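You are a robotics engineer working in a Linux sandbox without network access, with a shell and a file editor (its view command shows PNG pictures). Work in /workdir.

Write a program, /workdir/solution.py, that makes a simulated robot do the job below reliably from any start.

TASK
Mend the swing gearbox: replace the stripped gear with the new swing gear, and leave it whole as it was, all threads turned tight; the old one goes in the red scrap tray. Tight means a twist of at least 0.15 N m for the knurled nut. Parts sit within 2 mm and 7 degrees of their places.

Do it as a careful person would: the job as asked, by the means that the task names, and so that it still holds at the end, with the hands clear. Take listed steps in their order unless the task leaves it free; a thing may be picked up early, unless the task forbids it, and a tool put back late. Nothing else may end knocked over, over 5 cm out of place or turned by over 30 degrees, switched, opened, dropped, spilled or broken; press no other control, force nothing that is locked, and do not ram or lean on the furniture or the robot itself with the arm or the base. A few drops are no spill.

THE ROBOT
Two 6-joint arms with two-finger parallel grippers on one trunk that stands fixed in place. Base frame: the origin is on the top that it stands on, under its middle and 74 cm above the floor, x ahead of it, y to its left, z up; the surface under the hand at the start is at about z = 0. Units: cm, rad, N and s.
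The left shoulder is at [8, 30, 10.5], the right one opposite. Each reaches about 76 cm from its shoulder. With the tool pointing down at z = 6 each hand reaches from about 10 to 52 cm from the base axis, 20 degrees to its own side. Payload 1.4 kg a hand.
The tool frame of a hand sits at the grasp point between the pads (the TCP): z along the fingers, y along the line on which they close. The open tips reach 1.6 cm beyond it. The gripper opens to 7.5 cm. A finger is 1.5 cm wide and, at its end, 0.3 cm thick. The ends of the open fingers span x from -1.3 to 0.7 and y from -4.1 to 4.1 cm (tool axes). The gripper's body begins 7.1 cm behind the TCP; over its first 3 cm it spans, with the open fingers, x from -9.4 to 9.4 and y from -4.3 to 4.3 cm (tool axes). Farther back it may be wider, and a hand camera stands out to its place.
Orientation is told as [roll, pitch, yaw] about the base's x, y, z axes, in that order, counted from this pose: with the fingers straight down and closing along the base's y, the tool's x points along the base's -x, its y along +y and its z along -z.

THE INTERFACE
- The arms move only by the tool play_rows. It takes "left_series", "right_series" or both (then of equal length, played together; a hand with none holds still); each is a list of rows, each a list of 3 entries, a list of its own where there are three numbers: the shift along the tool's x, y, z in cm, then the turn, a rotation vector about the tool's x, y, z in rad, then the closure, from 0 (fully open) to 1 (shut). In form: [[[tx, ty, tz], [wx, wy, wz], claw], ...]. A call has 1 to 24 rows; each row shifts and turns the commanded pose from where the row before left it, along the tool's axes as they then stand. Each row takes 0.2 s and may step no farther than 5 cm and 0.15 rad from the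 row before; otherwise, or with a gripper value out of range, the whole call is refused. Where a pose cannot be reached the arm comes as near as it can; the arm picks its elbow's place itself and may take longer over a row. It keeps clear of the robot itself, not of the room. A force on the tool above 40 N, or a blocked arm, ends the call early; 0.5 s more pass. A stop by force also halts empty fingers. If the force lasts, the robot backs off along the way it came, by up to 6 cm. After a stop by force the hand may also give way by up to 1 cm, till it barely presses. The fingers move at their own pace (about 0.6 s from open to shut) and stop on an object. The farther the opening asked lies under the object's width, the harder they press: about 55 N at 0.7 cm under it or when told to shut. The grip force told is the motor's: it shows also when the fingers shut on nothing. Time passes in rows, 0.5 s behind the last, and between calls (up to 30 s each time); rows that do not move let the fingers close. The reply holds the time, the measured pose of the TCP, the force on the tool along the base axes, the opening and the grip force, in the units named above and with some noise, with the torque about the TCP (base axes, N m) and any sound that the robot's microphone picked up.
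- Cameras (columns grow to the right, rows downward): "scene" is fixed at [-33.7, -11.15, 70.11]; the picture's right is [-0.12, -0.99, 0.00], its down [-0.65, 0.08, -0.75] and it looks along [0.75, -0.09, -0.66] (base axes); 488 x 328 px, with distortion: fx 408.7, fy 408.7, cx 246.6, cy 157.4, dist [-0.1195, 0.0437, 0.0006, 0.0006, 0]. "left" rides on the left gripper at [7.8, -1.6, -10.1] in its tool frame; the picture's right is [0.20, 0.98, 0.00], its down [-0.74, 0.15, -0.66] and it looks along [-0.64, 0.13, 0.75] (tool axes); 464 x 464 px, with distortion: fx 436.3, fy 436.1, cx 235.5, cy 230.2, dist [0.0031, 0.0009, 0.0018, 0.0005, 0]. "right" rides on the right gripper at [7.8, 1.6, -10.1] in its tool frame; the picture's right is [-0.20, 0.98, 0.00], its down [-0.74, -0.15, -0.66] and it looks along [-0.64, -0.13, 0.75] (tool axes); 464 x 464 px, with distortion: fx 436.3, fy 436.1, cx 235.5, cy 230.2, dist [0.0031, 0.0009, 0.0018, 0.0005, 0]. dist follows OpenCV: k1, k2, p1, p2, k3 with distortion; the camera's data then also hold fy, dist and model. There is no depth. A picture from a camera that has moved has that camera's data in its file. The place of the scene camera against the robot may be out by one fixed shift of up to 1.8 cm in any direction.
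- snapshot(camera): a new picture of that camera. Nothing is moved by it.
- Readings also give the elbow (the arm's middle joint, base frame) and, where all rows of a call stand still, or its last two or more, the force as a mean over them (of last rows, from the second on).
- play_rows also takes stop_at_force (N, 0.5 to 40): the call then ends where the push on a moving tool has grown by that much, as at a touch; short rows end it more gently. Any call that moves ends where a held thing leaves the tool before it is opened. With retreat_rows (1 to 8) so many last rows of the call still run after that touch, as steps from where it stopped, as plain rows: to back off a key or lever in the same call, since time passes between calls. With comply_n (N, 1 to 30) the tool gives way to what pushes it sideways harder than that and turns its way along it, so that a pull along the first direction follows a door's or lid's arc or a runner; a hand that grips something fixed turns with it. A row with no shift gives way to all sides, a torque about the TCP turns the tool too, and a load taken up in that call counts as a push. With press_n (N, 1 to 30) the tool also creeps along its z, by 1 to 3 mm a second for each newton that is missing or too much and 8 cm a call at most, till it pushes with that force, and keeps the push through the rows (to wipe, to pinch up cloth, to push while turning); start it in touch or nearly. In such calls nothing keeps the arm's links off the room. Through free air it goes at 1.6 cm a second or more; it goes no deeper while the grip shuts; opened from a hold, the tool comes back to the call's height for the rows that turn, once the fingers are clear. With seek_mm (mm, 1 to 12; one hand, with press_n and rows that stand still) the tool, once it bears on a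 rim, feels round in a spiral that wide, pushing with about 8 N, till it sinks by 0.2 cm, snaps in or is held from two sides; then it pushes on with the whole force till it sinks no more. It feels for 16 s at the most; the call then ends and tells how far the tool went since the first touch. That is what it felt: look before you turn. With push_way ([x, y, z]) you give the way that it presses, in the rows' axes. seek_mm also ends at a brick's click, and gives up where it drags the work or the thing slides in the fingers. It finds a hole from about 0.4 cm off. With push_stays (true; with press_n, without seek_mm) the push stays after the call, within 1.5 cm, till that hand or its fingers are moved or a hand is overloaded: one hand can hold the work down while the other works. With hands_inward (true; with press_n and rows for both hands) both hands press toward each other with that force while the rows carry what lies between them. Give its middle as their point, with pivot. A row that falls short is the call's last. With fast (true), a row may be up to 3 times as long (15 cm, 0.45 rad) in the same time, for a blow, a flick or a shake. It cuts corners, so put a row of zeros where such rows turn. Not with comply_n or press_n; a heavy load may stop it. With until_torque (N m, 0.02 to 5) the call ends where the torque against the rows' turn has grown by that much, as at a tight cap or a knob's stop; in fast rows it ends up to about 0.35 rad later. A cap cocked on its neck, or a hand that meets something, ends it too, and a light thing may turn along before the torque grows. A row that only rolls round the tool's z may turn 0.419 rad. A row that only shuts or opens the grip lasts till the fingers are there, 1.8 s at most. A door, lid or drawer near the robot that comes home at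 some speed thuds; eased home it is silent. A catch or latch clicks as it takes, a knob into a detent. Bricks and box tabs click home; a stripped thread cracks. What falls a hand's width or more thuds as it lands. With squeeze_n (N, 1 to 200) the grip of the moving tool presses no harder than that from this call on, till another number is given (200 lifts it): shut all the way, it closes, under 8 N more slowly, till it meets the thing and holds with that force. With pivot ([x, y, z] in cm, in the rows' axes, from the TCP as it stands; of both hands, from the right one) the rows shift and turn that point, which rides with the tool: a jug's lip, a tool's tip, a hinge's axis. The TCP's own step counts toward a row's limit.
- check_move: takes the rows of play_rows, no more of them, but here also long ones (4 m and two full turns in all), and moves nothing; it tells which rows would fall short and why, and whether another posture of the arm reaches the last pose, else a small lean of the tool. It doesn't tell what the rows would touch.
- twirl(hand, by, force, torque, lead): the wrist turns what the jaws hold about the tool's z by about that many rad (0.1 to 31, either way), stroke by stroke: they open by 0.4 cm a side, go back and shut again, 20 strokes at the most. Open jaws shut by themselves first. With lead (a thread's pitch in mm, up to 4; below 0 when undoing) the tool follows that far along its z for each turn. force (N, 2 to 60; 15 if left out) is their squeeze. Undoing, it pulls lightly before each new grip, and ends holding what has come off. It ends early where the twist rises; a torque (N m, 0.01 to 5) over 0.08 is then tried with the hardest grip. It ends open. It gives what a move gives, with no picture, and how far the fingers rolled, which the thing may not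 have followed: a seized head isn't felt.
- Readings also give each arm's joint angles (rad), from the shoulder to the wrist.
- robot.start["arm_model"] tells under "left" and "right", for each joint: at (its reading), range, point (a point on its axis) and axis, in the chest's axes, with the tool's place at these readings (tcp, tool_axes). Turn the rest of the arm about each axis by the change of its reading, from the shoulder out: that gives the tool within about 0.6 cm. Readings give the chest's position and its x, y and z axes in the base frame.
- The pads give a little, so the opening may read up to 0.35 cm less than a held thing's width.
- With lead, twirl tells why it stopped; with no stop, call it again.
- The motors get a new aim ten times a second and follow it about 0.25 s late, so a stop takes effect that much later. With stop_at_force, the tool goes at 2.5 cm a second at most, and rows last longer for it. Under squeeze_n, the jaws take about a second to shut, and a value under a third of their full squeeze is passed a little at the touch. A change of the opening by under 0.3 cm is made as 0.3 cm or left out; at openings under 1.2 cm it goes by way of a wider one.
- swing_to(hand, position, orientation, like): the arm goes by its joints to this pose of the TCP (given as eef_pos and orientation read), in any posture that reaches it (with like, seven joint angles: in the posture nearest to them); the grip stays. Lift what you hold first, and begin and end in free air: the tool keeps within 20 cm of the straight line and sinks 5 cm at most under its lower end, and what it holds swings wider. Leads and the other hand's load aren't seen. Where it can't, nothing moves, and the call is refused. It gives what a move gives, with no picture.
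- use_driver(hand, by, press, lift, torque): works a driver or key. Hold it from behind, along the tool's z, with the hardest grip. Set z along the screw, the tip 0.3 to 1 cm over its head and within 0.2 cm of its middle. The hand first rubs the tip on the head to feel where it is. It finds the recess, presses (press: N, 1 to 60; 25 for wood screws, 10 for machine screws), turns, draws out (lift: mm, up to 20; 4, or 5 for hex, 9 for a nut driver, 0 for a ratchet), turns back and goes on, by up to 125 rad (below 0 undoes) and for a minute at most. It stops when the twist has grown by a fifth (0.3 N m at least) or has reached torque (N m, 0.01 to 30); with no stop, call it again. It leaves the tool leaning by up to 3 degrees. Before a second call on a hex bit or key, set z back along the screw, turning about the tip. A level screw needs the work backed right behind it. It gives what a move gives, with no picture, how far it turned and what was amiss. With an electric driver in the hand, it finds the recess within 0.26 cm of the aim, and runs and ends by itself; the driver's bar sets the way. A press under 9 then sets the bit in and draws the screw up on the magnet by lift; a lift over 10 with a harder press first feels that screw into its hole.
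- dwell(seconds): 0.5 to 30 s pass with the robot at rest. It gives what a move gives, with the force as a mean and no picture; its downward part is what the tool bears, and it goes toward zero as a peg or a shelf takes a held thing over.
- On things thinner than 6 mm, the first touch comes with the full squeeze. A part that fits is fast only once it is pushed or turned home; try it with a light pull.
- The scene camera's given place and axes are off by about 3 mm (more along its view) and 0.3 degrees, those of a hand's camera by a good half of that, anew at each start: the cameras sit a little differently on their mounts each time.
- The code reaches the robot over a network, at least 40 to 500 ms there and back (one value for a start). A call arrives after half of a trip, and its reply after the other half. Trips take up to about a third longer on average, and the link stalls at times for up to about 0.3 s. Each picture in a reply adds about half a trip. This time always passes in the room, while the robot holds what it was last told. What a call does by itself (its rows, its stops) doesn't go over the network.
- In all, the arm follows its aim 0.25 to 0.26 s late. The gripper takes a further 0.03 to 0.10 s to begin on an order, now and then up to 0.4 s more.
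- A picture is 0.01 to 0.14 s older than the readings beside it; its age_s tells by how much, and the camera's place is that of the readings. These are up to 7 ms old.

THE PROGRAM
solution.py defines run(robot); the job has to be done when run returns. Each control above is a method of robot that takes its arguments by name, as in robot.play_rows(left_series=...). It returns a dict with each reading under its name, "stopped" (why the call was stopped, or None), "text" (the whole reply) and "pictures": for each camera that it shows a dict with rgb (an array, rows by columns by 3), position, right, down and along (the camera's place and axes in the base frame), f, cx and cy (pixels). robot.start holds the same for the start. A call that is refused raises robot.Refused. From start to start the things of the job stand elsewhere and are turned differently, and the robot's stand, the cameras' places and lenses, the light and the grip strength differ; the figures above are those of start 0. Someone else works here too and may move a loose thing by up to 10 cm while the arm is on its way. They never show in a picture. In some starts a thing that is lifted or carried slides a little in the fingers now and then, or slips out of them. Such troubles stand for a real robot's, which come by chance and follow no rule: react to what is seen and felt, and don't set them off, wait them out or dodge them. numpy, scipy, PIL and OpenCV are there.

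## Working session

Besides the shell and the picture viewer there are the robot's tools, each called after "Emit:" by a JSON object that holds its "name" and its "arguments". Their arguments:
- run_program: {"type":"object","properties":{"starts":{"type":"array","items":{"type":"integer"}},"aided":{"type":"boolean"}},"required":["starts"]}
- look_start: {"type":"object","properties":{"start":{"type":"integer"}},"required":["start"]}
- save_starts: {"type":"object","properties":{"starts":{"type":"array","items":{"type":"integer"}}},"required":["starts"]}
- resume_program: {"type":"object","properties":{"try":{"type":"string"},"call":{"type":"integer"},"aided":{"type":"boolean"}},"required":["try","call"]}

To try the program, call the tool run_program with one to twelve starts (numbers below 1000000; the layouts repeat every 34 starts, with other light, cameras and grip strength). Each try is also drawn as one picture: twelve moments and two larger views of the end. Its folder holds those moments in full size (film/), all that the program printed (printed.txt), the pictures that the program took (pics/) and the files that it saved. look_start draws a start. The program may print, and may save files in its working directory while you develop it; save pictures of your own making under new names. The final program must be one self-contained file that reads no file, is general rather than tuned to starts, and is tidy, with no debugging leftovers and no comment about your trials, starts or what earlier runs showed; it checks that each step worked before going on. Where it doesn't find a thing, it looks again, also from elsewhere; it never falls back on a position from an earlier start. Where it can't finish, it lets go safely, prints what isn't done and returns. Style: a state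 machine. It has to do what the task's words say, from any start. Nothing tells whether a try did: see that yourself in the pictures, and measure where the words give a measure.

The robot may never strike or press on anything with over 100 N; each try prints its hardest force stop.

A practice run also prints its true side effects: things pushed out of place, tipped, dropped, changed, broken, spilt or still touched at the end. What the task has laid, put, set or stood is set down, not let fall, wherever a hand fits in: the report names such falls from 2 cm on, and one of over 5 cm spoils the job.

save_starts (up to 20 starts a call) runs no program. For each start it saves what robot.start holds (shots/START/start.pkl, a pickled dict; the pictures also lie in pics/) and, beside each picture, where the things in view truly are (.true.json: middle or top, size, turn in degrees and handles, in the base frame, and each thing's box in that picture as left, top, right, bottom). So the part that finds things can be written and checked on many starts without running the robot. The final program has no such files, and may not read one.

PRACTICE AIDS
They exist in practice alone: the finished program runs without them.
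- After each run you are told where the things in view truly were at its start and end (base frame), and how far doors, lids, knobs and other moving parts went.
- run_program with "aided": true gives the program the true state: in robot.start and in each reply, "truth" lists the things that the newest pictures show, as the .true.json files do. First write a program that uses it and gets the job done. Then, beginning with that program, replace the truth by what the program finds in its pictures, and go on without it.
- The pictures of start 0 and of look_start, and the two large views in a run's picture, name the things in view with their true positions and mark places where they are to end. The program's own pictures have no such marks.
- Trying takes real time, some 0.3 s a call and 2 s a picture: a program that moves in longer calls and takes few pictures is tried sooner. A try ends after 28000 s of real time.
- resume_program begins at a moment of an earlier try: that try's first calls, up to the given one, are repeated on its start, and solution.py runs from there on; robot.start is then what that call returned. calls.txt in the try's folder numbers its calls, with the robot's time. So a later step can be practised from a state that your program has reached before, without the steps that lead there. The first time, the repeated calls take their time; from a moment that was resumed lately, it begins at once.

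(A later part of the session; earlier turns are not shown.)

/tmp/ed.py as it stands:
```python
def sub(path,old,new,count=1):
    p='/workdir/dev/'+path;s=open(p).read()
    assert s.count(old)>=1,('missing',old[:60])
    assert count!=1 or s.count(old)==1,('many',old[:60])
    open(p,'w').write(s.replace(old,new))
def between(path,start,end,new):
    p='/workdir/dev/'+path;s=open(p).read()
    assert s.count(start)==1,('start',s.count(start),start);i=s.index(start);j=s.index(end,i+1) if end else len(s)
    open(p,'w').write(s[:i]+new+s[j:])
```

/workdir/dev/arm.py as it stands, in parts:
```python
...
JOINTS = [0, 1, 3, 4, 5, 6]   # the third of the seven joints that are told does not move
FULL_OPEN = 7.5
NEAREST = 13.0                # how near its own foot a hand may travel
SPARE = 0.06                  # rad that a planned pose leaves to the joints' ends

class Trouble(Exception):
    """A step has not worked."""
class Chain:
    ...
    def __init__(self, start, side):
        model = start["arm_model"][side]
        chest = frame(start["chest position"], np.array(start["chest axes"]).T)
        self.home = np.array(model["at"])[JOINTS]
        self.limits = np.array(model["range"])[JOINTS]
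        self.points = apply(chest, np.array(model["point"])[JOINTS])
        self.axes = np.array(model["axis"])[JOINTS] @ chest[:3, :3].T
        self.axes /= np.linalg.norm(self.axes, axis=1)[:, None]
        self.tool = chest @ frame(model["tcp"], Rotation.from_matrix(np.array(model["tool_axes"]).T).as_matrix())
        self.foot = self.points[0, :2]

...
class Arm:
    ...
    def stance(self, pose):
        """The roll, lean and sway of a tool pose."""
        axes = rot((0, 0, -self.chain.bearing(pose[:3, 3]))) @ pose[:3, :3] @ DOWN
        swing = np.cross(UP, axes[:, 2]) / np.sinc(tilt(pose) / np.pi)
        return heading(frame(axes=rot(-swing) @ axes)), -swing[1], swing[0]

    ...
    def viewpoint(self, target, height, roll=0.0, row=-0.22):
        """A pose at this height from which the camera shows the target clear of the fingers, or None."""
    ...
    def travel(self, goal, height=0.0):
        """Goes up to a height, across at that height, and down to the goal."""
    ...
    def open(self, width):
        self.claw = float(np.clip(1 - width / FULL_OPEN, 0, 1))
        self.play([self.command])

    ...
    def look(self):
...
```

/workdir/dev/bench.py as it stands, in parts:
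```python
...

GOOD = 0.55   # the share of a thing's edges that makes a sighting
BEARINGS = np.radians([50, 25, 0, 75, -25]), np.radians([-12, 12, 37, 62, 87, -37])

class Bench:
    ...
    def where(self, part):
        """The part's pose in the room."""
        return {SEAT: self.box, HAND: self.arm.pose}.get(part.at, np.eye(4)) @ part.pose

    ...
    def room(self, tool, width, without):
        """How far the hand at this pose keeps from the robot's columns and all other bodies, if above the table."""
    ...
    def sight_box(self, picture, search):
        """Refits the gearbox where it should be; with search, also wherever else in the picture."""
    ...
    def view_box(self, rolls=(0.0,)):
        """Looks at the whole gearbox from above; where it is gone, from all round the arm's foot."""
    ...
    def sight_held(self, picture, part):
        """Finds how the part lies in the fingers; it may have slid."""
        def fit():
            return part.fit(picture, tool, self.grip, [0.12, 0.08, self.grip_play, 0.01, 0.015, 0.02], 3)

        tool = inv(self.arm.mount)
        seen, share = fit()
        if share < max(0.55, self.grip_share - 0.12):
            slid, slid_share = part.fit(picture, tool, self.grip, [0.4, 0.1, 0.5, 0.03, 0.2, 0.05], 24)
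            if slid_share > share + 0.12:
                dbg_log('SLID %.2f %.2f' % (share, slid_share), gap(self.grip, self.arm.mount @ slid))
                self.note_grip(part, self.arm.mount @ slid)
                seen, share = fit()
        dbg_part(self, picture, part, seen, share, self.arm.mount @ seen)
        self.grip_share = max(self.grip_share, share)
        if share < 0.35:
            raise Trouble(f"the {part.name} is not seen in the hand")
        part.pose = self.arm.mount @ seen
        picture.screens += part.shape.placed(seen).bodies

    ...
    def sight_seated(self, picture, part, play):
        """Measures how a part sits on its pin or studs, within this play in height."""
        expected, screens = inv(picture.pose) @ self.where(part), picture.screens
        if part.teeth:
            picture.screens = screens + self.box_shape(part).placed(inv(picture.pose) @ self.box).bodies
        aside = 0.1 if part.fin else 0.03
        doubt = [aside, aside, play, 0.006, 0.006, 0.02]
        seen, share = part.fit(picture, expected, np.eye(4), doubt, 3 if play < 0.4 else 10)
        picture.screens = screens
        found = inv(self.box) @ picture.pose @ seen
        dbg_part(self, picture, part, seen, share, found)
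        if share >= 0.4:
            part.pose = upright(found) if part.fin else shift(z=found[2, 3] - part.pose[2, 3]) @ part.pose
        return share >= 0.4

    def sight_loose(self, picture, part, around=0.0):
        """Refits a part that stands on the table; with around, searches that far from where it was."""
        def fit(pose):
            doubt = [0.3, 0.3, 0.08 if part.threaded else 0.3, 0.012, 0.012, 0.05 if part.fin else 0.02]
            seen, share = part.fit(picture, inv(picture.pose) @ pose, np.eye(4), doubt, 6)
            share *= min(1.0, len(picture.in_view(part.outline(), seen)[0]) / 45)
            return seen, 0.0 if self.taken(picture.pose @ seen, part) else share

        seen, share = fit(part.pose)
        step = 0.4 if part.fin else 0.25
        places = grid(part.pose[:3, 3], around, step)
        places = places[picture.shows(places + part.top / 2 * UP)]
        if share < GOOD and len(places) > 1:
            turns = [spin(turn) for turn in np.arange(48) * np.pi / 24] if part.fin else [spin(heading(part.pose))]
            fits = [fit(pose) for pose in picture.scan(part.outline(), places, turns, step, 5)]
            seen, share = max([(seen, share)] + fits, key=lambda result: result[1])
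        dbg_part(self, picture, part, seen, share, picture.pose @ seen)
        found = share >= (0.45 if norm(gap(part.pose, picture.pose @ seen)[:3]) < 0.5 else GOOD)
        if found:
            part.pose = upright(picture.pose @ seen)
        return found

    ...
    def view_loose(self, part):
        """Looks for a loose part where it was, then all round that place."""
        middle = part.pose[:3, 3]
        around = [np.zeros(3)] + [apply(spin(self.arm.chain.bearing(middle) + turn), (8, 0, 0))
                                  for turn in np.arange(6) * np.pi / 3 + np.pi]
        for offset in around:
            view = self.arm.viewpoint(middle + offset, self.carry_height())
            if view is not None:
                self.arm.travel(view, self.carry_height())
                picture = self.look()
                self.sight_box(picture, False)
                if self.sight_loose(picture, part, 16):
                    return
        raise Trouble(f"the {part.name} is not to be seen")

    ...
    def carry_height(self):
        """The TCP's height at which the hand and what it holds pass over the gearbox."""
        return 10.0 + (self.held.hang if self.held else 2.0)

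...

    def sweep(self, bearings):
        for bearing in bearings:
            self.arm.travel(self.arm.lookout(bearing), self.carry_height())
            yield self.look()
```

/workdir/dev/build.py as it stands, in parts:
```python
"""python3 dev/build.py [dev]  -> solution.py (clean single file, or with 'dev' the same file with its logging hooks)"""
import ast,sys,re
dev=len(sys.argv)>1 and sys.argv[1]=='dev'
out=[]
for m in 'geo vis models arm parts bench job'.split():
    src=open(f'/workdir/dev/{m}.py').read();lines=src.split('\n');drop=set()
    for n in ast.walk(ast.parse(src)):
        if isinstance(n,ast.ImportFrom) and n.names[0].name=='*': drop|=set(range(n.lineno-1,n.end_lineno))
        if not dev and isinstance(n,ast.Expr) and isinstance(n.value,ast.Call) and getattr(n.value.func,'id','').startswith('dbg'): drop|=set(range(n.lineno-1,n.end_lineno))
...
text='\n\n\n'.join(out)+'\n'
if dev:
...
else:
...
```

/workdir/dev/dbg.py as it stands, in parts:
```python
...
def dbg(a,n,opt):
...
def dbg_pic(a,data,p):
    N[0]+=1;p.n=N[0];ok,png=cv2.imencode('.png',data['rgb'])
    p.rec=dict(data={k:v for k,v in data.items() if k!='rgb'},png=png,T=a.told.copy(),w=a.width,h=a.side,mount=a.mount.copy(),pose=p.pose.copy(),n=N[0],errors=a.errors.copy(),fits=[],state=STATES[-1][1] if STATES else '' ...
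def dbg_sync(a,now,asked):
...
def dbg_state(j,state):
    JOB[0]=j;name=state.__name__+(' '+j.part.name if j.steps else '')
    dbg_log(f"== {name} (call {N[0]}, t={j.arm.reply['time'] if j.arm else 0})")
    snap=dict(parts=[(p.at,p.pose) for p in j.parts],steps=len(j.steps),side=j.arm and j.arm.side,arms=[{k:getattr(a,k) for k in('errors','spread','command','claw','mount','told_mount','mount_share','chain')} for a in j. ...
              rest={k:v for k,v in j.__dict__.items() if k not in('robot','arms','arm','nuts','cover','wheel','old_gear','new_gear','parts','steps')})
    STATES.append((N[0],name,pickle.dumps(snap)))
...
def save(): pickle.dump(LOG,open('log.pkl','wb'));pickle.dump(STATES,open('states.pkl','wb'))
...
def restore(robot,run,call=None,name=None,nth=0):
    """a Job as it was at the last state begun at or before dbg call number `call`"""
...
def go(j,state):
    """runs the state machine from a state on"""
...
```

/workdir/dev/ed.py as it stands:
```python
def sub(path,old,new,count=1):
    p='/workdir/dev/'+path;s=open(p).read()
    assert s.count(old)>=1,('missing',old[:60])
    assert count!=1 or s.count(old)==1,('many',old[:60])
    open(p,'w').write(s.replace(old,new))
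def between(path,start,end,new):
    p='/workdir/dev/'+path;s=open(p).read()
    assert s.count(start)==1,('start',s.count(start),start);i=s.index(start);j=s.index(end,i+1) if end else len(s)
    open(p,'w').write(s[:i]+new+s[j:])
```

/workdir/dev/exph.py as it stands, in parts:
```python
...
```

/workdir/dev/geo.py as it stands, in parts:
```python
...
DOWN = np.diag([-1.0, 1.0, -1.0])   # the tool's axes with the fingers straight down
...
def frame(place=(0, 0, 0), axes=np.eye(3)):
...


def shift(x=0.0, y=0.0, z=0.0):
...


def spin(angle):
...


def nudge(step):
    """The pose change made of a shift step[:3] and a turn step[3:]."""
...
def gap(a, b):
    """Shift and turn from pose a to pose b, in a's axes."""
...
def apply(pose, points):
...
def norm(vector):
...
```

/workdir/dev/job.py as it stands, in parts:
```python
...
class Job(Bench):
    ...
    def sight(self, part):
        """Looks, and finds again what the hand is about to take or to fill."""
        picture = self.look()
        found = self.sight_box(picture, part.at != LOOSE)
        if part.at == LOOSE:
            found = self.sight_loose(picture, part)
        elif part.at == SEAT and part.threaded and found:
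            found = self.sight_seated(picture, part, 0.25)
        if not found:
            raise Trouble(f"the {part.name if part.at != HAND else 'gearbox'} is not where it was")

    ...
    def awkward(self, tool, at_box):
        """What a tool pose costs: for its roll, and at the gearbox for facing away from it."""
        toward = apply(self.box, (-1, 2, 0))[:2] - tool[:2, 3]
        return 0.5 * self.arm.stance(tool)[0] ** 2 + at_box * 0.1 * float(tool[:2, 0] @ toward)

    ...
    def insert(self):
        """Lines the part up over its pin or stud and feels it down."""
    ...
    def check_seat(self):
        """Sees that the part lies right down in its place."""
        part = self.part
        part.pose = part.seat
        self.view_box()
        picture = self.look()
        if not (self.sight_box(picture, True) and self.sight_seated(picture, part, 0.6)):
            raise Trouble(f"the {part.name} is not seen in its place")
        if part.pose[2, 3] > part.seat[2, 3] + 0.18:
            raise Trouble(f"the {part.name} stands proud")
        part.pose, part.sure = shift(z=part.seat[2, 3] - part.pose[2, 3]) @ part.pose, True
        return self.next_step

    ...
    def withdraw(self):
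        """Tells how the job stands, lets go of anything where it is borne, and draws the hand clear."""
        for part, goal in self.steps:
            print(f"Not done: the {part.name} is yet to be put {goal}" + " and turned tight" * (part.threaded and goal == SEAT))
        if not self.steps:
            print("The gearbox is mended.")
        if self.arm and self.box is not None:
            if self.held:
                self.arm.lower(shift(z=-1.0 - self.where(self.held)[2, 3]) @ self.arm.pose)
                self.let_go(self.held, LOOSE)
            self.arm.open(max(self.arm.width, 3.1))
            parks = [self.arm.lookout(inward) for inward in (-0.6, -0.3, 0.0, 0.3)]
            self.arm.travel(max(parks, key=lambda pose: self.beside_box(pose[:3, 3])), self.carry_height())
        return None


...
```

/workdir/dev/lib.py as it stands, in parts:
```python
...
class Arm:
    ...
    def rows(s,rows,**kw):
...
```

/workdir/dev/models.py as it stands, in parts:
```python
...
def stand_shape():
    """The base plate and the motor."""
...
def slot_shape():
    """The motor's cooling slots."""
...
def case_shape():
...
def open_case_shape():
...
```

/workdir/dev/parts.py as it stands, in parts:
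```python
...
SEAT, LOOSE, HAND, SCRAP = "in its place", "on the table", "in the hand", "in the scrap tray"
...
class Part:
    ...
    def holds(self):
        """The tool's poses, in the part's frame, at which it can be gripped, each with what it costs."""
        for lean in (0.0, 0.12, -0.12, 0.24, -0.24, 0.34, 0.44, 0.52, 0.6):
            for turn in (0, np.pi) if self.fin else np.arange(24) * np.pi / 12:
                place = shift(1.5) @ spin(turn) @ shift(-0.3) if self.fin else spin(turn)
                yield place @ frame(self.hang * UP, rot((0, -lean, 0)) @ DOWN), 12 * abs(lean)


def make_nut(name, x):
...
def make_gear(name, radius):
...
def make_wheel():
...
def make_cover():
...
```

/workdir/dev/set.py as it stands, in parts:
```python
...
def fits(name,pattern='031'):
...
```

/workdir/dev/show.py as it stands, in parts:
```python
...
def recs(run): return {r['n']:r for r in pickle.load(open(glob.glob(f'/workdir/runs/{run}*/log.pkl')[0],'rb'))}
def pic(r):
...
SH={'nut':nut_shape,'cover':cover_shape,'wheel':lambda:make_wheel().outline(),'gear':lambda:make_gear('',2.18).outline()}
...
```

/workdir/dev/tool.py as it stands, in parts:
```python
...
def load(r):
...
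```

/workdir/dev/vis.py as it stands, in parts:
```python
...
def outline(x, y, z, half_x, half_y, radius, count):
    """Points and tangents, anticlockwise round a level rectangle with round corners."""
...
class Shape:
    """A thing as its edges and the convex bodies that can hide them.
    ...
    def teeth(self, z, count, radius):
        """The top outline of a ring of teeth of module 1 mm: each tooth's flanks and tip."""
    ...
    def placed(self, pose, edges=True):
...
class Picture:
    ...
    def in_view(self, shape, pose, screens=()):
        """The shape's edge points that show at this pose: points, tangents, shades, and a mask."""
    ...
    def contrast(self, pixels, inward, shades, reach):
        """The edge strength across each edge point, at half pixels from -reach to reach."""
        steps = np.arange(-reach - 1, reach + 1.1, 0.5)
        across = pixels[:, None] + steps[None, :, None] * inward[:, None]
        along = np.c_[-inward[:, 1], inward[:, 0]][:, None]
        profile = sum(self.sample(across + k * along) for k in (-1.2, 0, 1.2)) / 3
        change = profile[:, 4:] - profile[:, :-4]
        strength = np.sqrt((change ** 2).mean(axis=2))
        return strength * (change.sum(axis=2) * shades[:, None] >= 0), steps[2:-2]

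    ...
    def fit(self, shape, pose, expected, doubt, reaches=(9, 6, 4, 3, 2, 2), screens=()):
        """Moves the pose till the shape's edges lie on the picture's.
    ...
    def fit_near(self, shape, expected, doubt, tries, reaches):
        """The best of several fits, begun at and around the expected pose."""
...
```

View /workdir/tmp/a.png

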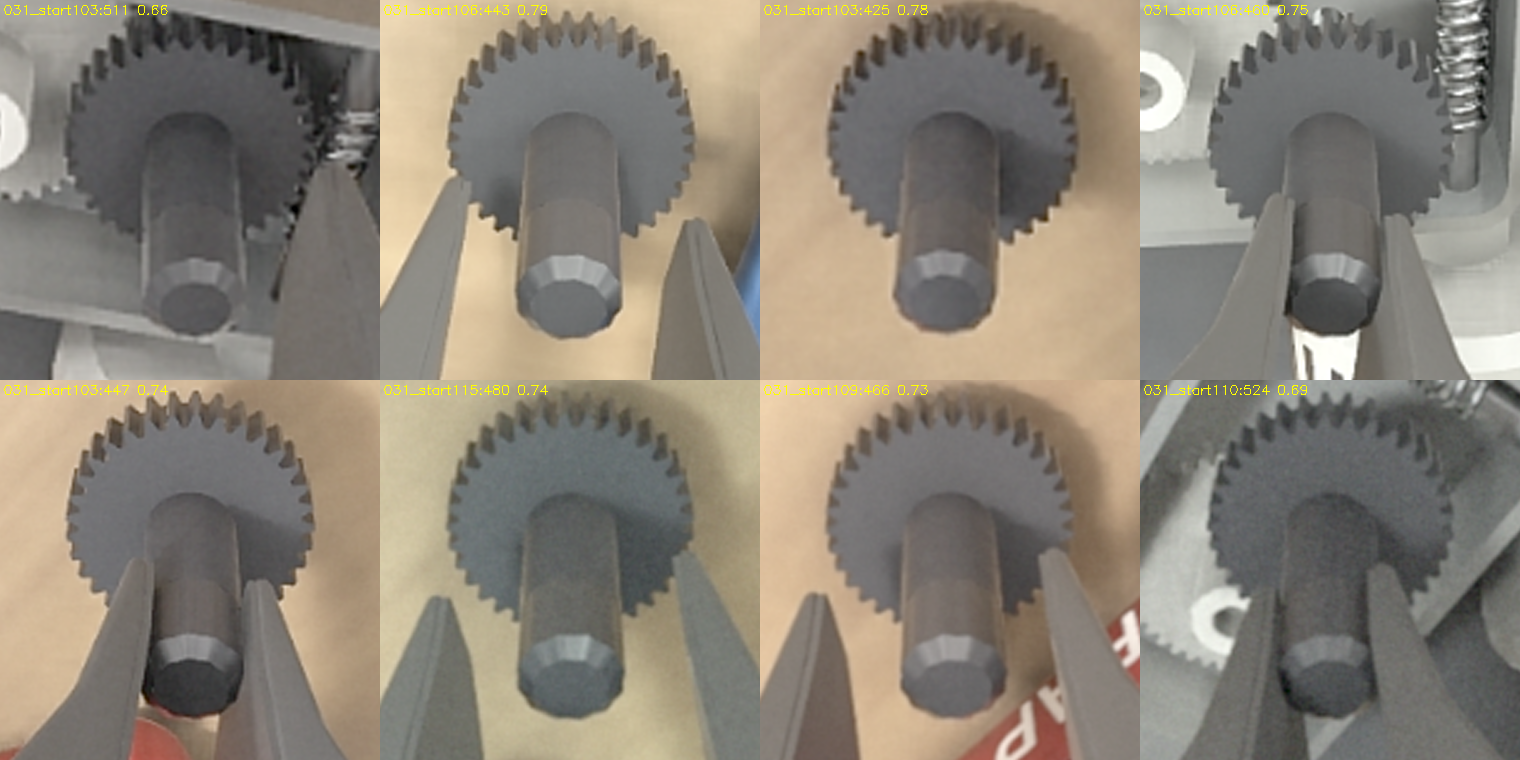

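```bash
cd /workdir && cat > dev/t29.py <<'EOF'
from set import *
import vis,time
rng=np.random.default_rng(1)
P={'wheel':make_wheel(),'nut':make_nut('',0),'gear':make_gear('',2.18),'cover':make_cover()}
def variant(p,v):
    raw=p.raw.astype(np.float32)
    if v==1: raw=np.sqrt(raw*255)*1.4
    if v==2: raw=np.log(raw+20)*150
    p.rgb=cv2.GaussianBlur(raw,(0,0),0.6)
for name in sys.argv[1:]:
    part=P[name];F=fits(name);res={}
    for at,step in (('table',1),('place',1),('hand',4)):
        G=[f for f in F if f['at']==at and f['share']>0.28][::step];G=G[::len(G)//40+1]
        for v in (0,1,2):
            pos=[];neg=[]
            for f in G:
                p=pic(f['r']);variant(p,v);doubt=[.3,.3,.3,.012,.012,.02]
                pos.append(p.fit(Shape(part.shape).teeth(*part.teeth) if part.teeth else part.shape,f['seen'],f['seen'],doubt,(2,2))[1])
                rng=np.random.default_rng(f['n'])
                a=rng.uniform(0,6.3);d=rng.uniform(2,6);e=f['seen']@shift(d*np.cos(a),d*np.sin(a))
                s,sh=part.fit(p,e,np.eye(4),doubt,3)
                if len(p.in_view(part.outline(),s)[0])>35: neg.append(sh)
            print(name,at,v,len(pos),'pos',np.percentile(pos,[0,10,50,100]).round(2),'neg',len(neg),np.percentile(neg,[50,90,100]).round(2),flush=True)
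EOF
(python3 dev/t29.py wheel gear > tmp/o1.txt &  python3 dev/t29.py nut cover > tmp/o2.txt; wait); cat tmp/o1.txt tmp/o2.txt
```

```text
wheel table 0 27 pos [0.3  0.41 0.62 0.79] neg 26 [0.08 0.12 0.19]
wheel table 1 27 pos [0.55 0.63 0.73 0.84] neg 26 [0.11 0.18 0.2 ]
wheel table 2 27 pos [0.63 0.7  0.77 0.86] neg 26 [0.13 0.2  0.26]
wheel place 0 25 pos [0.31 0.32 0.37 0.75] neg 22 [0.19 0.28 0.33]
wheel place 1 25 pos [0.52 0.54 0.56 0.82] neg 22 [0.26 0.35 0.37]
wheel place 2 25 pos [0.61 0.63 0.65 0.84] neg 22 [0.3  0.36 0.4 ]
wheel hand 0 26 pos [0.39 0.43 0.47 0.73] neg 21 [0.15 0.22 0.28]
wheel hand 1 26 pos [0.5  0.59 0.63 0.8 ] neg 21 [0.17 0.22 0.28]
wheel hand 2 26 pos [0.55 0.66 0.7  0.84] neg 21 [0.2  0.23 0.29]
gear table 0 25 pos [0.42 0.86 0.91 0.96] neg 23 [0.11 0.17 0.21]
gear table 1 25 pos [0.41 0.85 0.89 0.95] neg 23 [0.13 0.2  0.24]
gear table 2 25 pos [0.4  0.84 0.88 0.94] neg 23 [0.14 0.22 0.27]
gear place 0 9 pos [0.74 0.75 0.78 0.85] neg 8 [0.14 0.26 0.28]
gear place 1 9 pos [0.75 0.75 0.78 0.87] neg 8 [0.18 0.26 0.3 ]
gear place 2 9 pos [0.74 0.74 0.78 0.87] neg 8 [0.2  0.27 0.32]
gear hand 0 28 pos [0.58 0.61 0.81 0.91] neg 23 [0.14 0.19 0.25]
gear hand 1 28 pos [0.62 0.66 0.81 0.9 ] neg 23 [0.16 0.21 0.29]
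gear hand 2 28 pos [0.65 0.69 0.8  0.9 ] neg 23 [0.18 0.24 0.31]
nut table 0 36 pos [0.46 0.66 0.73 0.85] neg 28 [0.04 0.1  0.21]
nut table 1 36 pos [0.46 0.68 0.74 0.86] neg 29 [0.05 0.14 0.21]
nut table 2 36 pos [0.45 0.69 0.77 0.86] neg 29 [0.05 0.15 0.22]
nut place 0 38 pos [0.6  0.71 0.79 0.87] neg 31 [0.14 0.23 0.4 ]
nut place 1 38 pos [0.64 0.73 0.78 0.87] neg 31 [0.13 0.29 0.35]
nut place 2 38 pos [0.65 0.73 0.79 0.87] neg 31 [0.14 0.31 0.39]
nut hand 0 37 pos [0.57 0.65 0.73 0.85] neg 28 [0.09 0.18 0.21]
nut hand 1 37 pos [0.62 0.7  0.76 0.85] neg 27 [0.1  0.19 0.22]
nut hand 2 37 pos [0.65 0.71 0.76 0.86] neg 27 [0.11 0.21 0.24]
cover table 0 22 pos [0.81 0.85 0.91 0.97] neg 22 [0.12 0.27 0.44]
cover table 1 22 pos [0.82 0.85 0.89 0.97] neg 22 [0.12 0.26 0.43]
cover table 2 22 pos [0.83 0.84 0.88 0.95] neg 22 [0.11 0.26 0.43]
cover place 0 16 pos [0.66 0.75 0.81 0.93] neg 16 [0.22 0.28 0.33]
cover place 1 16 pos [0.66 0.76 0.81 0.92] neg 16 [0.22 0.29 0.33]
cover place 2 16 pos [0.67 0.76 0.83 0.9 ] neg 16 [0.22 0.3  0.34]
cover hand 0 21 pos [0.9  0.92 0.95 0.98] neg 20 [0.12 0.34 0.42]
cover hand 1 21 pos [0.89 0.9  0.94 0.98] neg 20 [0.14 0.33 0.43]
cover hand 2 21 pos [0.87 0.88 0.93 0.98] neg 20 [0.15 0.35 0.44]
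```

```bash
cd /workdir && python3 - <<'EOF'
import sys;sys.path.insert(0,'dev')
from ed import *
sub('vis.py','''        """The edge strength across each edge point, at half pixels from -reach to reach."""''','''        """The edge strength across each edge point, at half pixels from -reach to reach; raised in the dark."""''')
sub('vis.py','''        strength = np.sqrt((change ** 2).mean(axis=2))
''','''        gain = np.maximum(1.0, 150 / (profile.mean(axis=(1, 2)) + 20))
        strength = np.sqrt((change ** 2).mean(axis=2)) * gain[:, None]
''')
sub('arm.py','''        self.limits = np.array(model["range"])[JOINTS]
''','''        self.limits = np.array(model["range"])[JOINTS]
        self.limits[2, 0] = LEAST_BEND
''')
sub('arm.py','''SPARE = 0.06 ''','''LEAST_BEND = 0.78             # of the elbow: an arm that is stretched farther shakes
SPARE = 0.06 ''')
sub('parts.py','0.34, 0.44, 0.52, 0.6):','0.34, 0.44, 0.52, 0.6, 0.68):')
EOF
sed -i 's/for v in (0,1,2):/for v in (0,):/' dev/t29.py
cat > dev/t30.py <<'EOF'
from set import *
import vis,job
rng=np.random.default_rng(0);pos=[];neg=[];old=[];dev=[]
for d in sorted(glob.glob('/workdir/runs/031*')):
    R=recs(d.split('/')[-1]);L=[r for r in R.values() if any(f[0]=='box' for f in r['fits'])];sh={}
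    for l in open(d+'/log.txt'):
        m=re.match(r'\s+#(\d+) box (\S+)/(\d+)',l)
        if m: sh[int(m[1])]=float(m[2]),int(m[3])
    for r in L[::12]:
        f=[f for f in r['fits'] if f[0]=='box'][0];p=pic(r)
        if sh[r['n']][1]<70: continue
        shapes=[stand_shape(),slot_shape()]
        shut=any(q[0]=='cover' and q[1]==SEAT for q in f[2]);shapes.append(case_shape() if shut else open_case_shape())
        for nm,at,pose in f[2]:
            if at==SEAT: shapes.append(SH[nm.split()[-1]]().placed(pose,edges=nm=='cover'))
        for g in r['fits']:
            if g[0]!='box' and any(q[0]==g[0] and q[1]==HAND for q in f[2]): p.screens+=SH[g[0].split()[-1]]().placed(g[1]).bodies
        S=Shape(*shapes);doubt=np.array([.3]*3+[.012]*3)
        s,a=p.fit(S,f[1],f[1],doubt,(3,2,2));pos.append(a);old.append(sh[r['n']][0]);dev.append(norm(gap(s,f[1])[:3]))
        t=rng.uniform(0,6.3);e=f[1]@shift(3*np.cos(t),3*np.sin(t))@spin(rng.normal()*0.3)
        s,_=p.fit_near(S,e,doubt*1.5,3,(14,9,6,4,3));s,a=p.fit(S,s,e,doubt,(3,2,2))
        if len(p.in_view(S,s)[0])>70 and norm(gap(s,f[1])[:3])>1: neg.append(a)
for k,v in (('old',old),('pos',pos),('neg',neg),('dev',dev)): print(k,len(v),np.percentile(v,[0,10,50,90,100]).round(2))
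EOF
(python3 dev/t29.py wheel gear nut cover > tmp/o1.txt &  python3 dev/t30.py > tmp/o2.txt; wait); cat tmp/o1.txt tmp/o2.txt
```

```text
wheel table 0 27 pos [0.64 0.7  0.78 0.86] neg 26 [0.13 0.2  0.25]
wheel place 0 25 pos [0.61 0.62 0.64 0.83] neg 22 [0.3  0.37 0.41]
wheel hand 0 26 pos [0.55 0.66 0.7  0.83] neg 21 [0.19 0.23 0.28]
gear table 0 25 pos [0.43 0.86 0.91 0.96] neg 23 [0.14 0.22 0.27]
gear place 0 9 pos [0.74 0.75 0.79 0.86] neg 8 [0.2  0.28 0.31]
gear hand 0 28 pos [0.63 0.69 0.83 0.91] neg 23 [0.18 0.24 0.32]
nut table 0 36 pos [0.46 0.7  0.78 0.87] neg 29 [0.05 0.16 0.22]
nut place 0 38 pos [0.66 0.75 0.8  0.87] neg 32 [0.14 0.32 0.41]
nut hand 0 37 pos [0.65 0.73 0.78 0.87] neg 27 [0.11 0.22 0.25]
cover table 0 22 pos [0.85 0.87 0.92 0.97] neg 22 [0.13 0.27 0.44]
cover place 0 16 pos [0.66 0.76 0.82 0.93] neg 16 [0.23 0.3  0.34]
cover hand 0 21 pos [0.91 0.92 0.95 0.98] neg 20 [0.15 0.34 0.43]
old 104 [0.12 0.72 0.84 0.91 0.96]
pos 104 [0.71 0.82 0.88 0.93 0.97]
neg 102 [0.07 0.09 0.13 0.18 0.23]
dev 104 [0.   0.   0.   0.02 0.21]
```

```bash
cd /workdir && grep -B7 -A4 "TROUBLE the second nut" runs/031_start108/log.txt | cut -c1-170; grep -h " box 0\.[0-5]" runs/031*/log.txt | awk '{print $3}' | tr '\n' ' '; echo; for s in 103 104 106 109 110 115; do grep "^==" runs/031_start$s/log.txt | sed 's/== //; s/(call //; s/, t=/ /; s/)//' | awk '{t=$NF; if(NR>1) a[p]+=t-t0; p=$1; t0=t} END{for(k in a) if(a[k]>8) printf "%s %.0f, ",k,a[k]; print ""}'; done
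```

```text
    .868 l1  t=1045.6 p=[44.46 26.1   8.73] s=[116.   2.  -1.] e=[ 0.06  0.15 -0.08] F=[ 4. -1.  1.] Mz=0.04 w=3.09 g=0.0 
    .869 l1 {'squeeze_n': 20} t=1047.0 p=[44.42 26.08  8.72] s=[116.   2.  -1.] e=[ 0.02  0.13 -0.09] F=[4. 0. 1.] Mz=0.02 w=2.16 g=15.5 
    .870 l15 {'fast': True} t=1050.7 p=[44.6  26.02  8.46] s=[-116.    1.   -1.] e=[-0.12 -0.01 -0.17] F=[-4.  1.  1.] Mz=0.07 w=2.14 g=16.0 
    .871 l1  t=1051.8 p=[44.59 26.    8.48] s=[-116.    1.   -1.] e=[-0.13 -0.03 -0.15] F=[ 2. -1.  0.] Mz=0.01 w=3.14 g=0.0 
    .872 l2  t=1052.9 p=[44.61 26.02  9.72] s=[-116.    1.   -1.] e=[-0.11 -0.01 -0.36] F=[-3. -1. -2.] Mz=0.03 w=3.14 g=0.1 
    .873 l12 {'fast': True} t=1056.0 p=[44.3  26.1  10.12] s=[116.   1.  -1.] e=[-0.1   0.15 -0.09] F=[-3. -1. -1.] Mz=-0.05 w=3.14 g=0.2 
find_box 0.21 [46.84 24.89 -0.22]
TROUBLE the second nut is not where it was
== recover second nut (call 874, t=1056.0)
    .875 l1  t=1058.8 p=[44.27 26.06 10.11] s=[116.   1.  -1.] e=[-0.13  0.11 -0.1 ] F=[1. 1. 0.] Mz=0.0 w=3.14 g=0.0 
    .876 l1  t=1059.7 p=[44.23 26.07 10.11] s=[116.   1.  -1.] e=[-0.04  0.01 -0.1 ] F=[5. 1. 0.] Mz=0.0 w=3.14 g=0.0 
    .877 l3  t=1061.0 p=[44.16 26.09 11.12] s=[116.   1.  -1.] e=[-0.07  0.02 -0.19] F=[ 0.  0. -1.] Mz=-0.02 w=3.14 g=0.0 
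0.58/268 0.12/274 0.12/249 0.58/139 0.19/277 0.19/263 0.59/255 0.13/263 0.14/259 
insert 200, scrap 16, calibrate 31, tighten 137, unscrew 253, approach 26, put_aside 55, lift 15, grasp 152, screw 163, 
insert 273, scrap 25, calibrate 36, tighten 146, unscrew 327, approach 35, put_aside 81, lift 18, grasp 203, screw 206, 
insert 173, scrap 17, calibrate 31, tighten 143, unscrew 255, approach 26, put_aside 61, lift 15, grasp 156, screw 160, 
insert 306, scrap 23, calibrate 35, tighten 144, unscrew 308, approach 31, put_aside 77, lift 17, grasp 195, screw 199, 
insert 206, scrap 56, calibrate 28, survey 33, tighten 119, unscrew 269, approach 29, put_aside 64, lift 15, grasp 137, screw 176, 
insert 237, scrap 18, calibrate 31, tighten 108, unscrew 283, approach 28, put_aside 59, lift 16, grasp 164, screw 184, 
```

```bash
cd /workdir && python3 - <<'EOF'
import sys;sys.path.insert(0,'dev')
from ed import *
sub('bench.py','GOOD = 0.55   # the share of a thing\'s edges that makes a sighting\n',
 'GOOD, FAIR = 0.58, 0.46   # the share of a thing\'s edges that makes a sighting: anywhere, and where it is expected\n')
sub('bench.py','if share < max(0.55, self.grip_share - 0.12):','if share < max(GOOD, self.grip_share - 0.12):')
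sub('bench.py','        if share < 0.35:\n','        if share < FAIR - 0.05:\n')
sub('bench.py','''        if share >= 0.4:
''','''        if share >= FAIR:
''')
sub('bench.py','return share >= 0.4','return share >= FAIR')
sub('bench.py','(0.45 if norm','(FAIR if norm')
sub('bench.py','''    def sweep(self, bearings):''','''    def views(self, target, rolls=(0.0, 1.0, -1.0, 1.9, -1.9)):
        """Pictures of a place from one side after another, with the gearbox refitted in each."""
        for roll in rolls:
            view = self.arm.viewpoint(target, self.carry_height(), roll)
            if view is not None and self.room(view, self.arm.width, None) > 1.0:
                self.arm.travel(view, self.carry_height())
                picture = self.look()
                self.sight_box(picture, False)
                yield picture

    def sweep(self, bearings):''')
between('bench.py','''        for offset in around:
''','''        raise Trouble(f"the {part.name} is not to be seen")''','''        for offset in around:
            if any(self.sight_loose(picture, part, 16) for picture in self.views(middle + offset, [0.0])):
                return
''')
sub('job.py','''            found = self.sight_loose(picture, part)
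''','''            found = self.sight_loose(picture, part, 2.5)
''')
sub('job.py','''        """What a tool pose costs: for its roll, and at the gearbox for facing away from it."""
        toward = apply(self.box, (-1, 2, 0))[:2] - tool[:2, 3]
        return 0.5 * self.arm.stance(tool)[0] ** 2 + at_box''','''        """What a tool pose costs: for its roll, of which each failure favours another, and for facing off the gearbox."""
        toward = apply(self.box, (-1, 2, 0))[:2] - tool[:2, 3]
        roll = self.arm.stance(tool)[0] - (0.0, 0.0, 0.9, -0.9, 1.5, -1.5)[self.failures % 6]
        return 0.5 * roll ** 2 + at_box''')
sub('job.py','''        part.pose = part.seat
        self.view_box()
        picture = self.look()
        if not (self.sight_box(picture, True) and self.sight_seated(picture, part, 0.6)):
''','''        part.pose = part.seat
        self.arm.open(FULL_OPEN)
        middle = apply(self.where(part), part.top / 2 * UP)
        if not any(self.sight_seated(picture, part, 0.6) for picture in self.views(middle)):
''')
sub('job.py','''        for part, goal in self.steps:
            print(f"Not done: the {part.name} is yet to be put {goal}" + " and turned tight" * (part.threaded and goal == SEAT))
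''','''        for part, goal in self.steps:
            tight = " and turned tight" if part.threaded and goal == SEAT else ""
            print(f"Not done: the {part.name} is yet to be put {goal}{tight}.")
''')
EOF
grep -n "GOOD" dev/*.py | grep -v "^dev/t" | cut -c1-150; sed -n '/def viewpoint/,/return None/p' dev/arm.py
```

```text
dev/bench.py:5:GOOD, FAIR = 0.58, 0.46   # the share of a thing's edges that makes a sighting: anywhere, and where it is expected
dev/bench.py:16:        self.box, self.box_share = None, GOOD
dev/bench.py:100:        if share < GOOD and search:
dev/bench.py:102:        if share >= GOOD:
dev/bench.py:104:        return share >= GOOD
dev/bench.py:129:        if share < max(GOOD, self.grip_share - 0.12):
dev/bench.py:174:        if share < GOOD and len(places) > 1:
dev/bench.py:179:        found = share >= (FAIR if norm(gap(part.pose, picture.pose @ seen)[:3]) < 0.5 else GOOD)
    def viewpoint(self, target, height, roll=0.0, row=-0.22):
        """A pose at this height from which the camera shows the target clear of the fingers, or None."""
        way = self.chain.bearing(target) + roll
        for back in np.arange(0.0, 22, 1.5):
            place = np.r_[target[:2] - back * np.array([np.cos(way), np.sin(way)]), height]
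            pose = self.reachable(place, wrap(way - self.chain.bearing(place)))
            if pose is not None:
                seen = apply(inv(pose @ self.mount), target)
                if seen[1] > row * seen[2] or self.chain.range(place) < NEAREST - 2:
                    return pose
        return None
```

```bash
cd /workdir && cat > solution.py <<'EOF'
import sys;sys.path.insert(0,'/workdir/dev')
import dbg,job
from exph import *
def run(robot):
    j,state=dbg.restore(robot,'031_start104',932)
    j.steps=[(j.cover,SEAT)]
    print(j.awkward(j.arm.pose,True))
    dbg.go(j,j.check_seat)
EOF
```

```text
(no output)
```

Emit:
{"name": "resume_program", "arguments": {"try": "031_start104", "call": 933, "aided": true}}

```text
start 104: the program crashed; ended at 1362 s after 0 calls; force stops 0; side effects: none; picture: runs/034_start104/film.png
truly, at the start (base frame, cm): swing gear case middle [28.5, -13.6, 3.8], turned -64.0 degrees; new swing gear middle [21.9, 8.2, 1.5], turned -51.0 degrees; worm wheel middle [25.4, -13.6, 5.6], turned -64.0 degrees; gearbox cover middle [26.0, -14.9, 6.5], turned -64.0 degrees; knurled nut middle [23.5, -9.8, 7.0], turned -64.0 degrees; knurled nut middle [28.4, -19.9, 7.0], turned -64.0 degrees; scrap top [55.0, -27.7, 0.4], turned -52.0 degrees; red scrap tray middle [55.0, -27.7, 1.2], turned -52.0 degrees; blue spares tray middle [21.9, 8.2, 0.6], turned -51.0 degrees; gearbox leaflet middle [56.2, 8.0, 13.3], turned -53.0 degrees
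truly, at the end (base frame, cm): swing gear case middle [28.5, -13.6, 3.8], turned -64.0 degrees; worm wheel middle [25.3, -13.6, 5.6], turned -64.0 degrees; gearbox cover middle [26.0, -14.9, 6.4], turned -64.0 degrees; knurled nut middle [23.5, -9.8, 7.0], turned -79.0 degrees; knurled nut middle [28.4, -19.9, 7.0], turned -5.0 degrees; stripped gear middle [55.5, -27.0, 1.5], turned -104.0 degrees; scrap top [55.0, -27.6, 0.4], turned -52.0 degrees; blue spares tray middle [21.9, 8.2, 0.6], turned -51.0 degrees; red scrap tray middle [55.0, -27.6, 1.2], turned -52.0 degrees; gearbox leaflet middle [56.2, 8.0, 13.3], turned -53.0 degrees
1.627657557866917
Traceback (most recent call last):
  File "solution.py", line 8, in run
    dbg.go(j,j.check_seat)
    ~~~~~~^^^^^^^^^^^^^^^^
  File "/workdir/dev/dbg.py", line 60, in go
    try: j.run()
         ~~~~~^^
  File "/workdir/dev/job.py", line 29, in run
    dbg_state(self, state)
    ~~~~~~~~~^^^^^^^^^^^^^
  File "/workdir/dev/dbg.py", line 29, in dbg_state
    STATES.append((N[0],name,pickle.dumps(snap)))
                             ~~~~~~~~~~~~^^^^^^
AttributeError: Can't get local object 'go.<locals>.first'
```

```bash
cd /workdir && sed -i "s/if k not in('robot','arms'/if k not in('survey','robot','arms'/" dev/dbg.py && grep -c "'survey','robot'" dev/dbg.py
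```

```text
1
```

Emit:
{"name": "resume_program", "arguments": {"try": "031_start104", "call": 933}}

```text
start 104: the program ran to its end; ended at 1377 s after 9 calls; force stops 0; side effects: none; picture: runs/035_start104/film.png
truly, at the start (base frame, cm): swing gear case middle [28.5, -13.6, 3.8], turned -64.0 degrees; new swing gear middle [21.9, 8.2, 1.5], turned -51.0 degrees; worm wheel middle [25.4, -13.6, 5.6], turned -64.0 degrees; gearbox cover middle [26.0, -14.9, 6.5], turned -64.0 degrees; knurled nut middle [23.5, -9.8, 7.0], turned -64.0 degrees; knurled nut middle [28.4, -19.9, 7.0], turned -64.0 degrees; scrap top [55.0, -27.7, 0.4], turned -52.0 degrees; red scrap tray middle [55.0, -27.7, 1.2], turned -52.0 degrees; blue spares tray middle [21.9, 8.2, 0.6], turned -51.0 degrees; gearbox leaflet middle [56.2, 8.0, 13.3], turned -53.0 degrees
truly, at the end (base frame, cm): swing gear case middle [28.5, -13.6, 3.8], turned -64.0 degrees; worm wheel middle [25.3, -13.6, 5.6], turned -64.0 degrees; gearbox cover middle [26.0, -14.9, 6.4], turned -64.0 degrees; knurled nut middle [23.5, -9.8, 7.0], turned -79.0 degrees; knurled nut middle [28.4, -19.9, 7.0], turned -5.0 degrees; stripped gear middle [55.5, -27.0, 1.5], turned -104.0 degrees; scrap top [55.0, -27.6, 0.4], turned -52.0 degrees; blue spares tray middle [21.9, 8.2, 0.6], turned -51.0 degrees; red scrap tray middle [55.0, -27.6, 1.2], turned -52.0 degrees; gearbox leaflet middle [56.2, 8.0, 13.3], turned -53.0 degrees
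1.627657557866917
The gearbox is mended.
```

```bash
cd /workdir && cat >> dev/dbg.py <<'EOF'

TRUTH=[None]
class Spy:
    """passes the calls on and keeps the newest truth for the log"""
    def __init__(s,r): s.r=r
    def __getattr__(s,k): return getattr(s.r,k)
    def snapshot(s,**k):
        r=s.r.snapshot(**k);TRUTH[0]=r.get('truth');return r
EOF
sed -i "s/state=STATES\[-1\]\[1\] if STATES else '')/state=STATES[-1][1] if STATES else '',truth=TRUTH[0])/" dev/dbg.py
cat > dev/main.py <<'EOF'
import sys;sys.path.insert(0,'/workdir/dev')
import dbg,job
def run(robot):
    try: job.run(dbg.Spy(robot))
    finally: dbg.save()
EOF
cat > dev/fake.py <<'EOF'
"""smoke test: a robot that follows its commands exactly and always shows the start's pictures"""
import sys,pickle,os;sys.path.insert(0,'/workdir/dev')
from geo import *
import runpy
class Fake:
    class Refused(Exception): pass
    def __init__(s,n):
        s.start=pickle.load(open(f'/workdir/shots/{n}/start.pkl','rb'));s.now=dict(s.start);s.n=0
    def snapshot(s,camera): return s.now
    def play_rows(s,left_series=None,right_series=None,**k):
        s.n+=1;s.now=dict(s.now,stopped=None,text='')
        if s.n>int(sys.argv[1]): raise SystemExit('ok')
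        for side,rows in(('left',left_series),('right',right_series)):
            if rows:
                T=frame(s.now[side+'_eef_pos'],Rotation.from_euler('xyz',s.now[side+'_orientation']).as_matrix()@DOWN)
                for r in rows: T=T@nudge(np.r_[r[0],r[1]])
                s.now[side+'_eef_pos']=T[:3,3].tolist();s.now[side+'_orientation']=Rotation.from_matrix(T[:3,:3]@DOWN).as_euler('xyz').tolist();s.now[side+'_grip_width']=7.5*(1-rows[-1][2])
        return s.now
os.makedirs('/workdir/tmp/fake',exist_ok=True);os.chdir('/workdir/tmp/fake')
runpy.run_path('/workdir/solution.py')['run'](Fake(0))
EOF
python3 dev/build.py dev && time python3 dev/fake.py 12; tail -5 tmp/fake/log.txt | cut -c1-150
```

```text
6 lines
find_box 0.30 [28.96 -1.94 -0.46]
    .19 r7  t=0.0 p=[ 18.69 -24.1   15.5 ] s=[0. 7. 0.] e=[ 0. -0.  0.] F=[-0.  1. -1.] Mz=0.0 w=7.5 g=0.1  
find_box 0.29 [ 39.22 -14.44  -0.73]
    .21 r7  t=0.0 p=[ 20.   -30.02  15.5 ] s=[ 0.  7. -0.] e=[ 0. -0.  0.] F=[-0.  1. -1.] Mz=0.0 w=7.5 g=0.1  
find_box 0.29 [ 40.46 -29.04   0.57]ok

real	0m20.333s
user	0m20.223s
sys	0m0.280s
```

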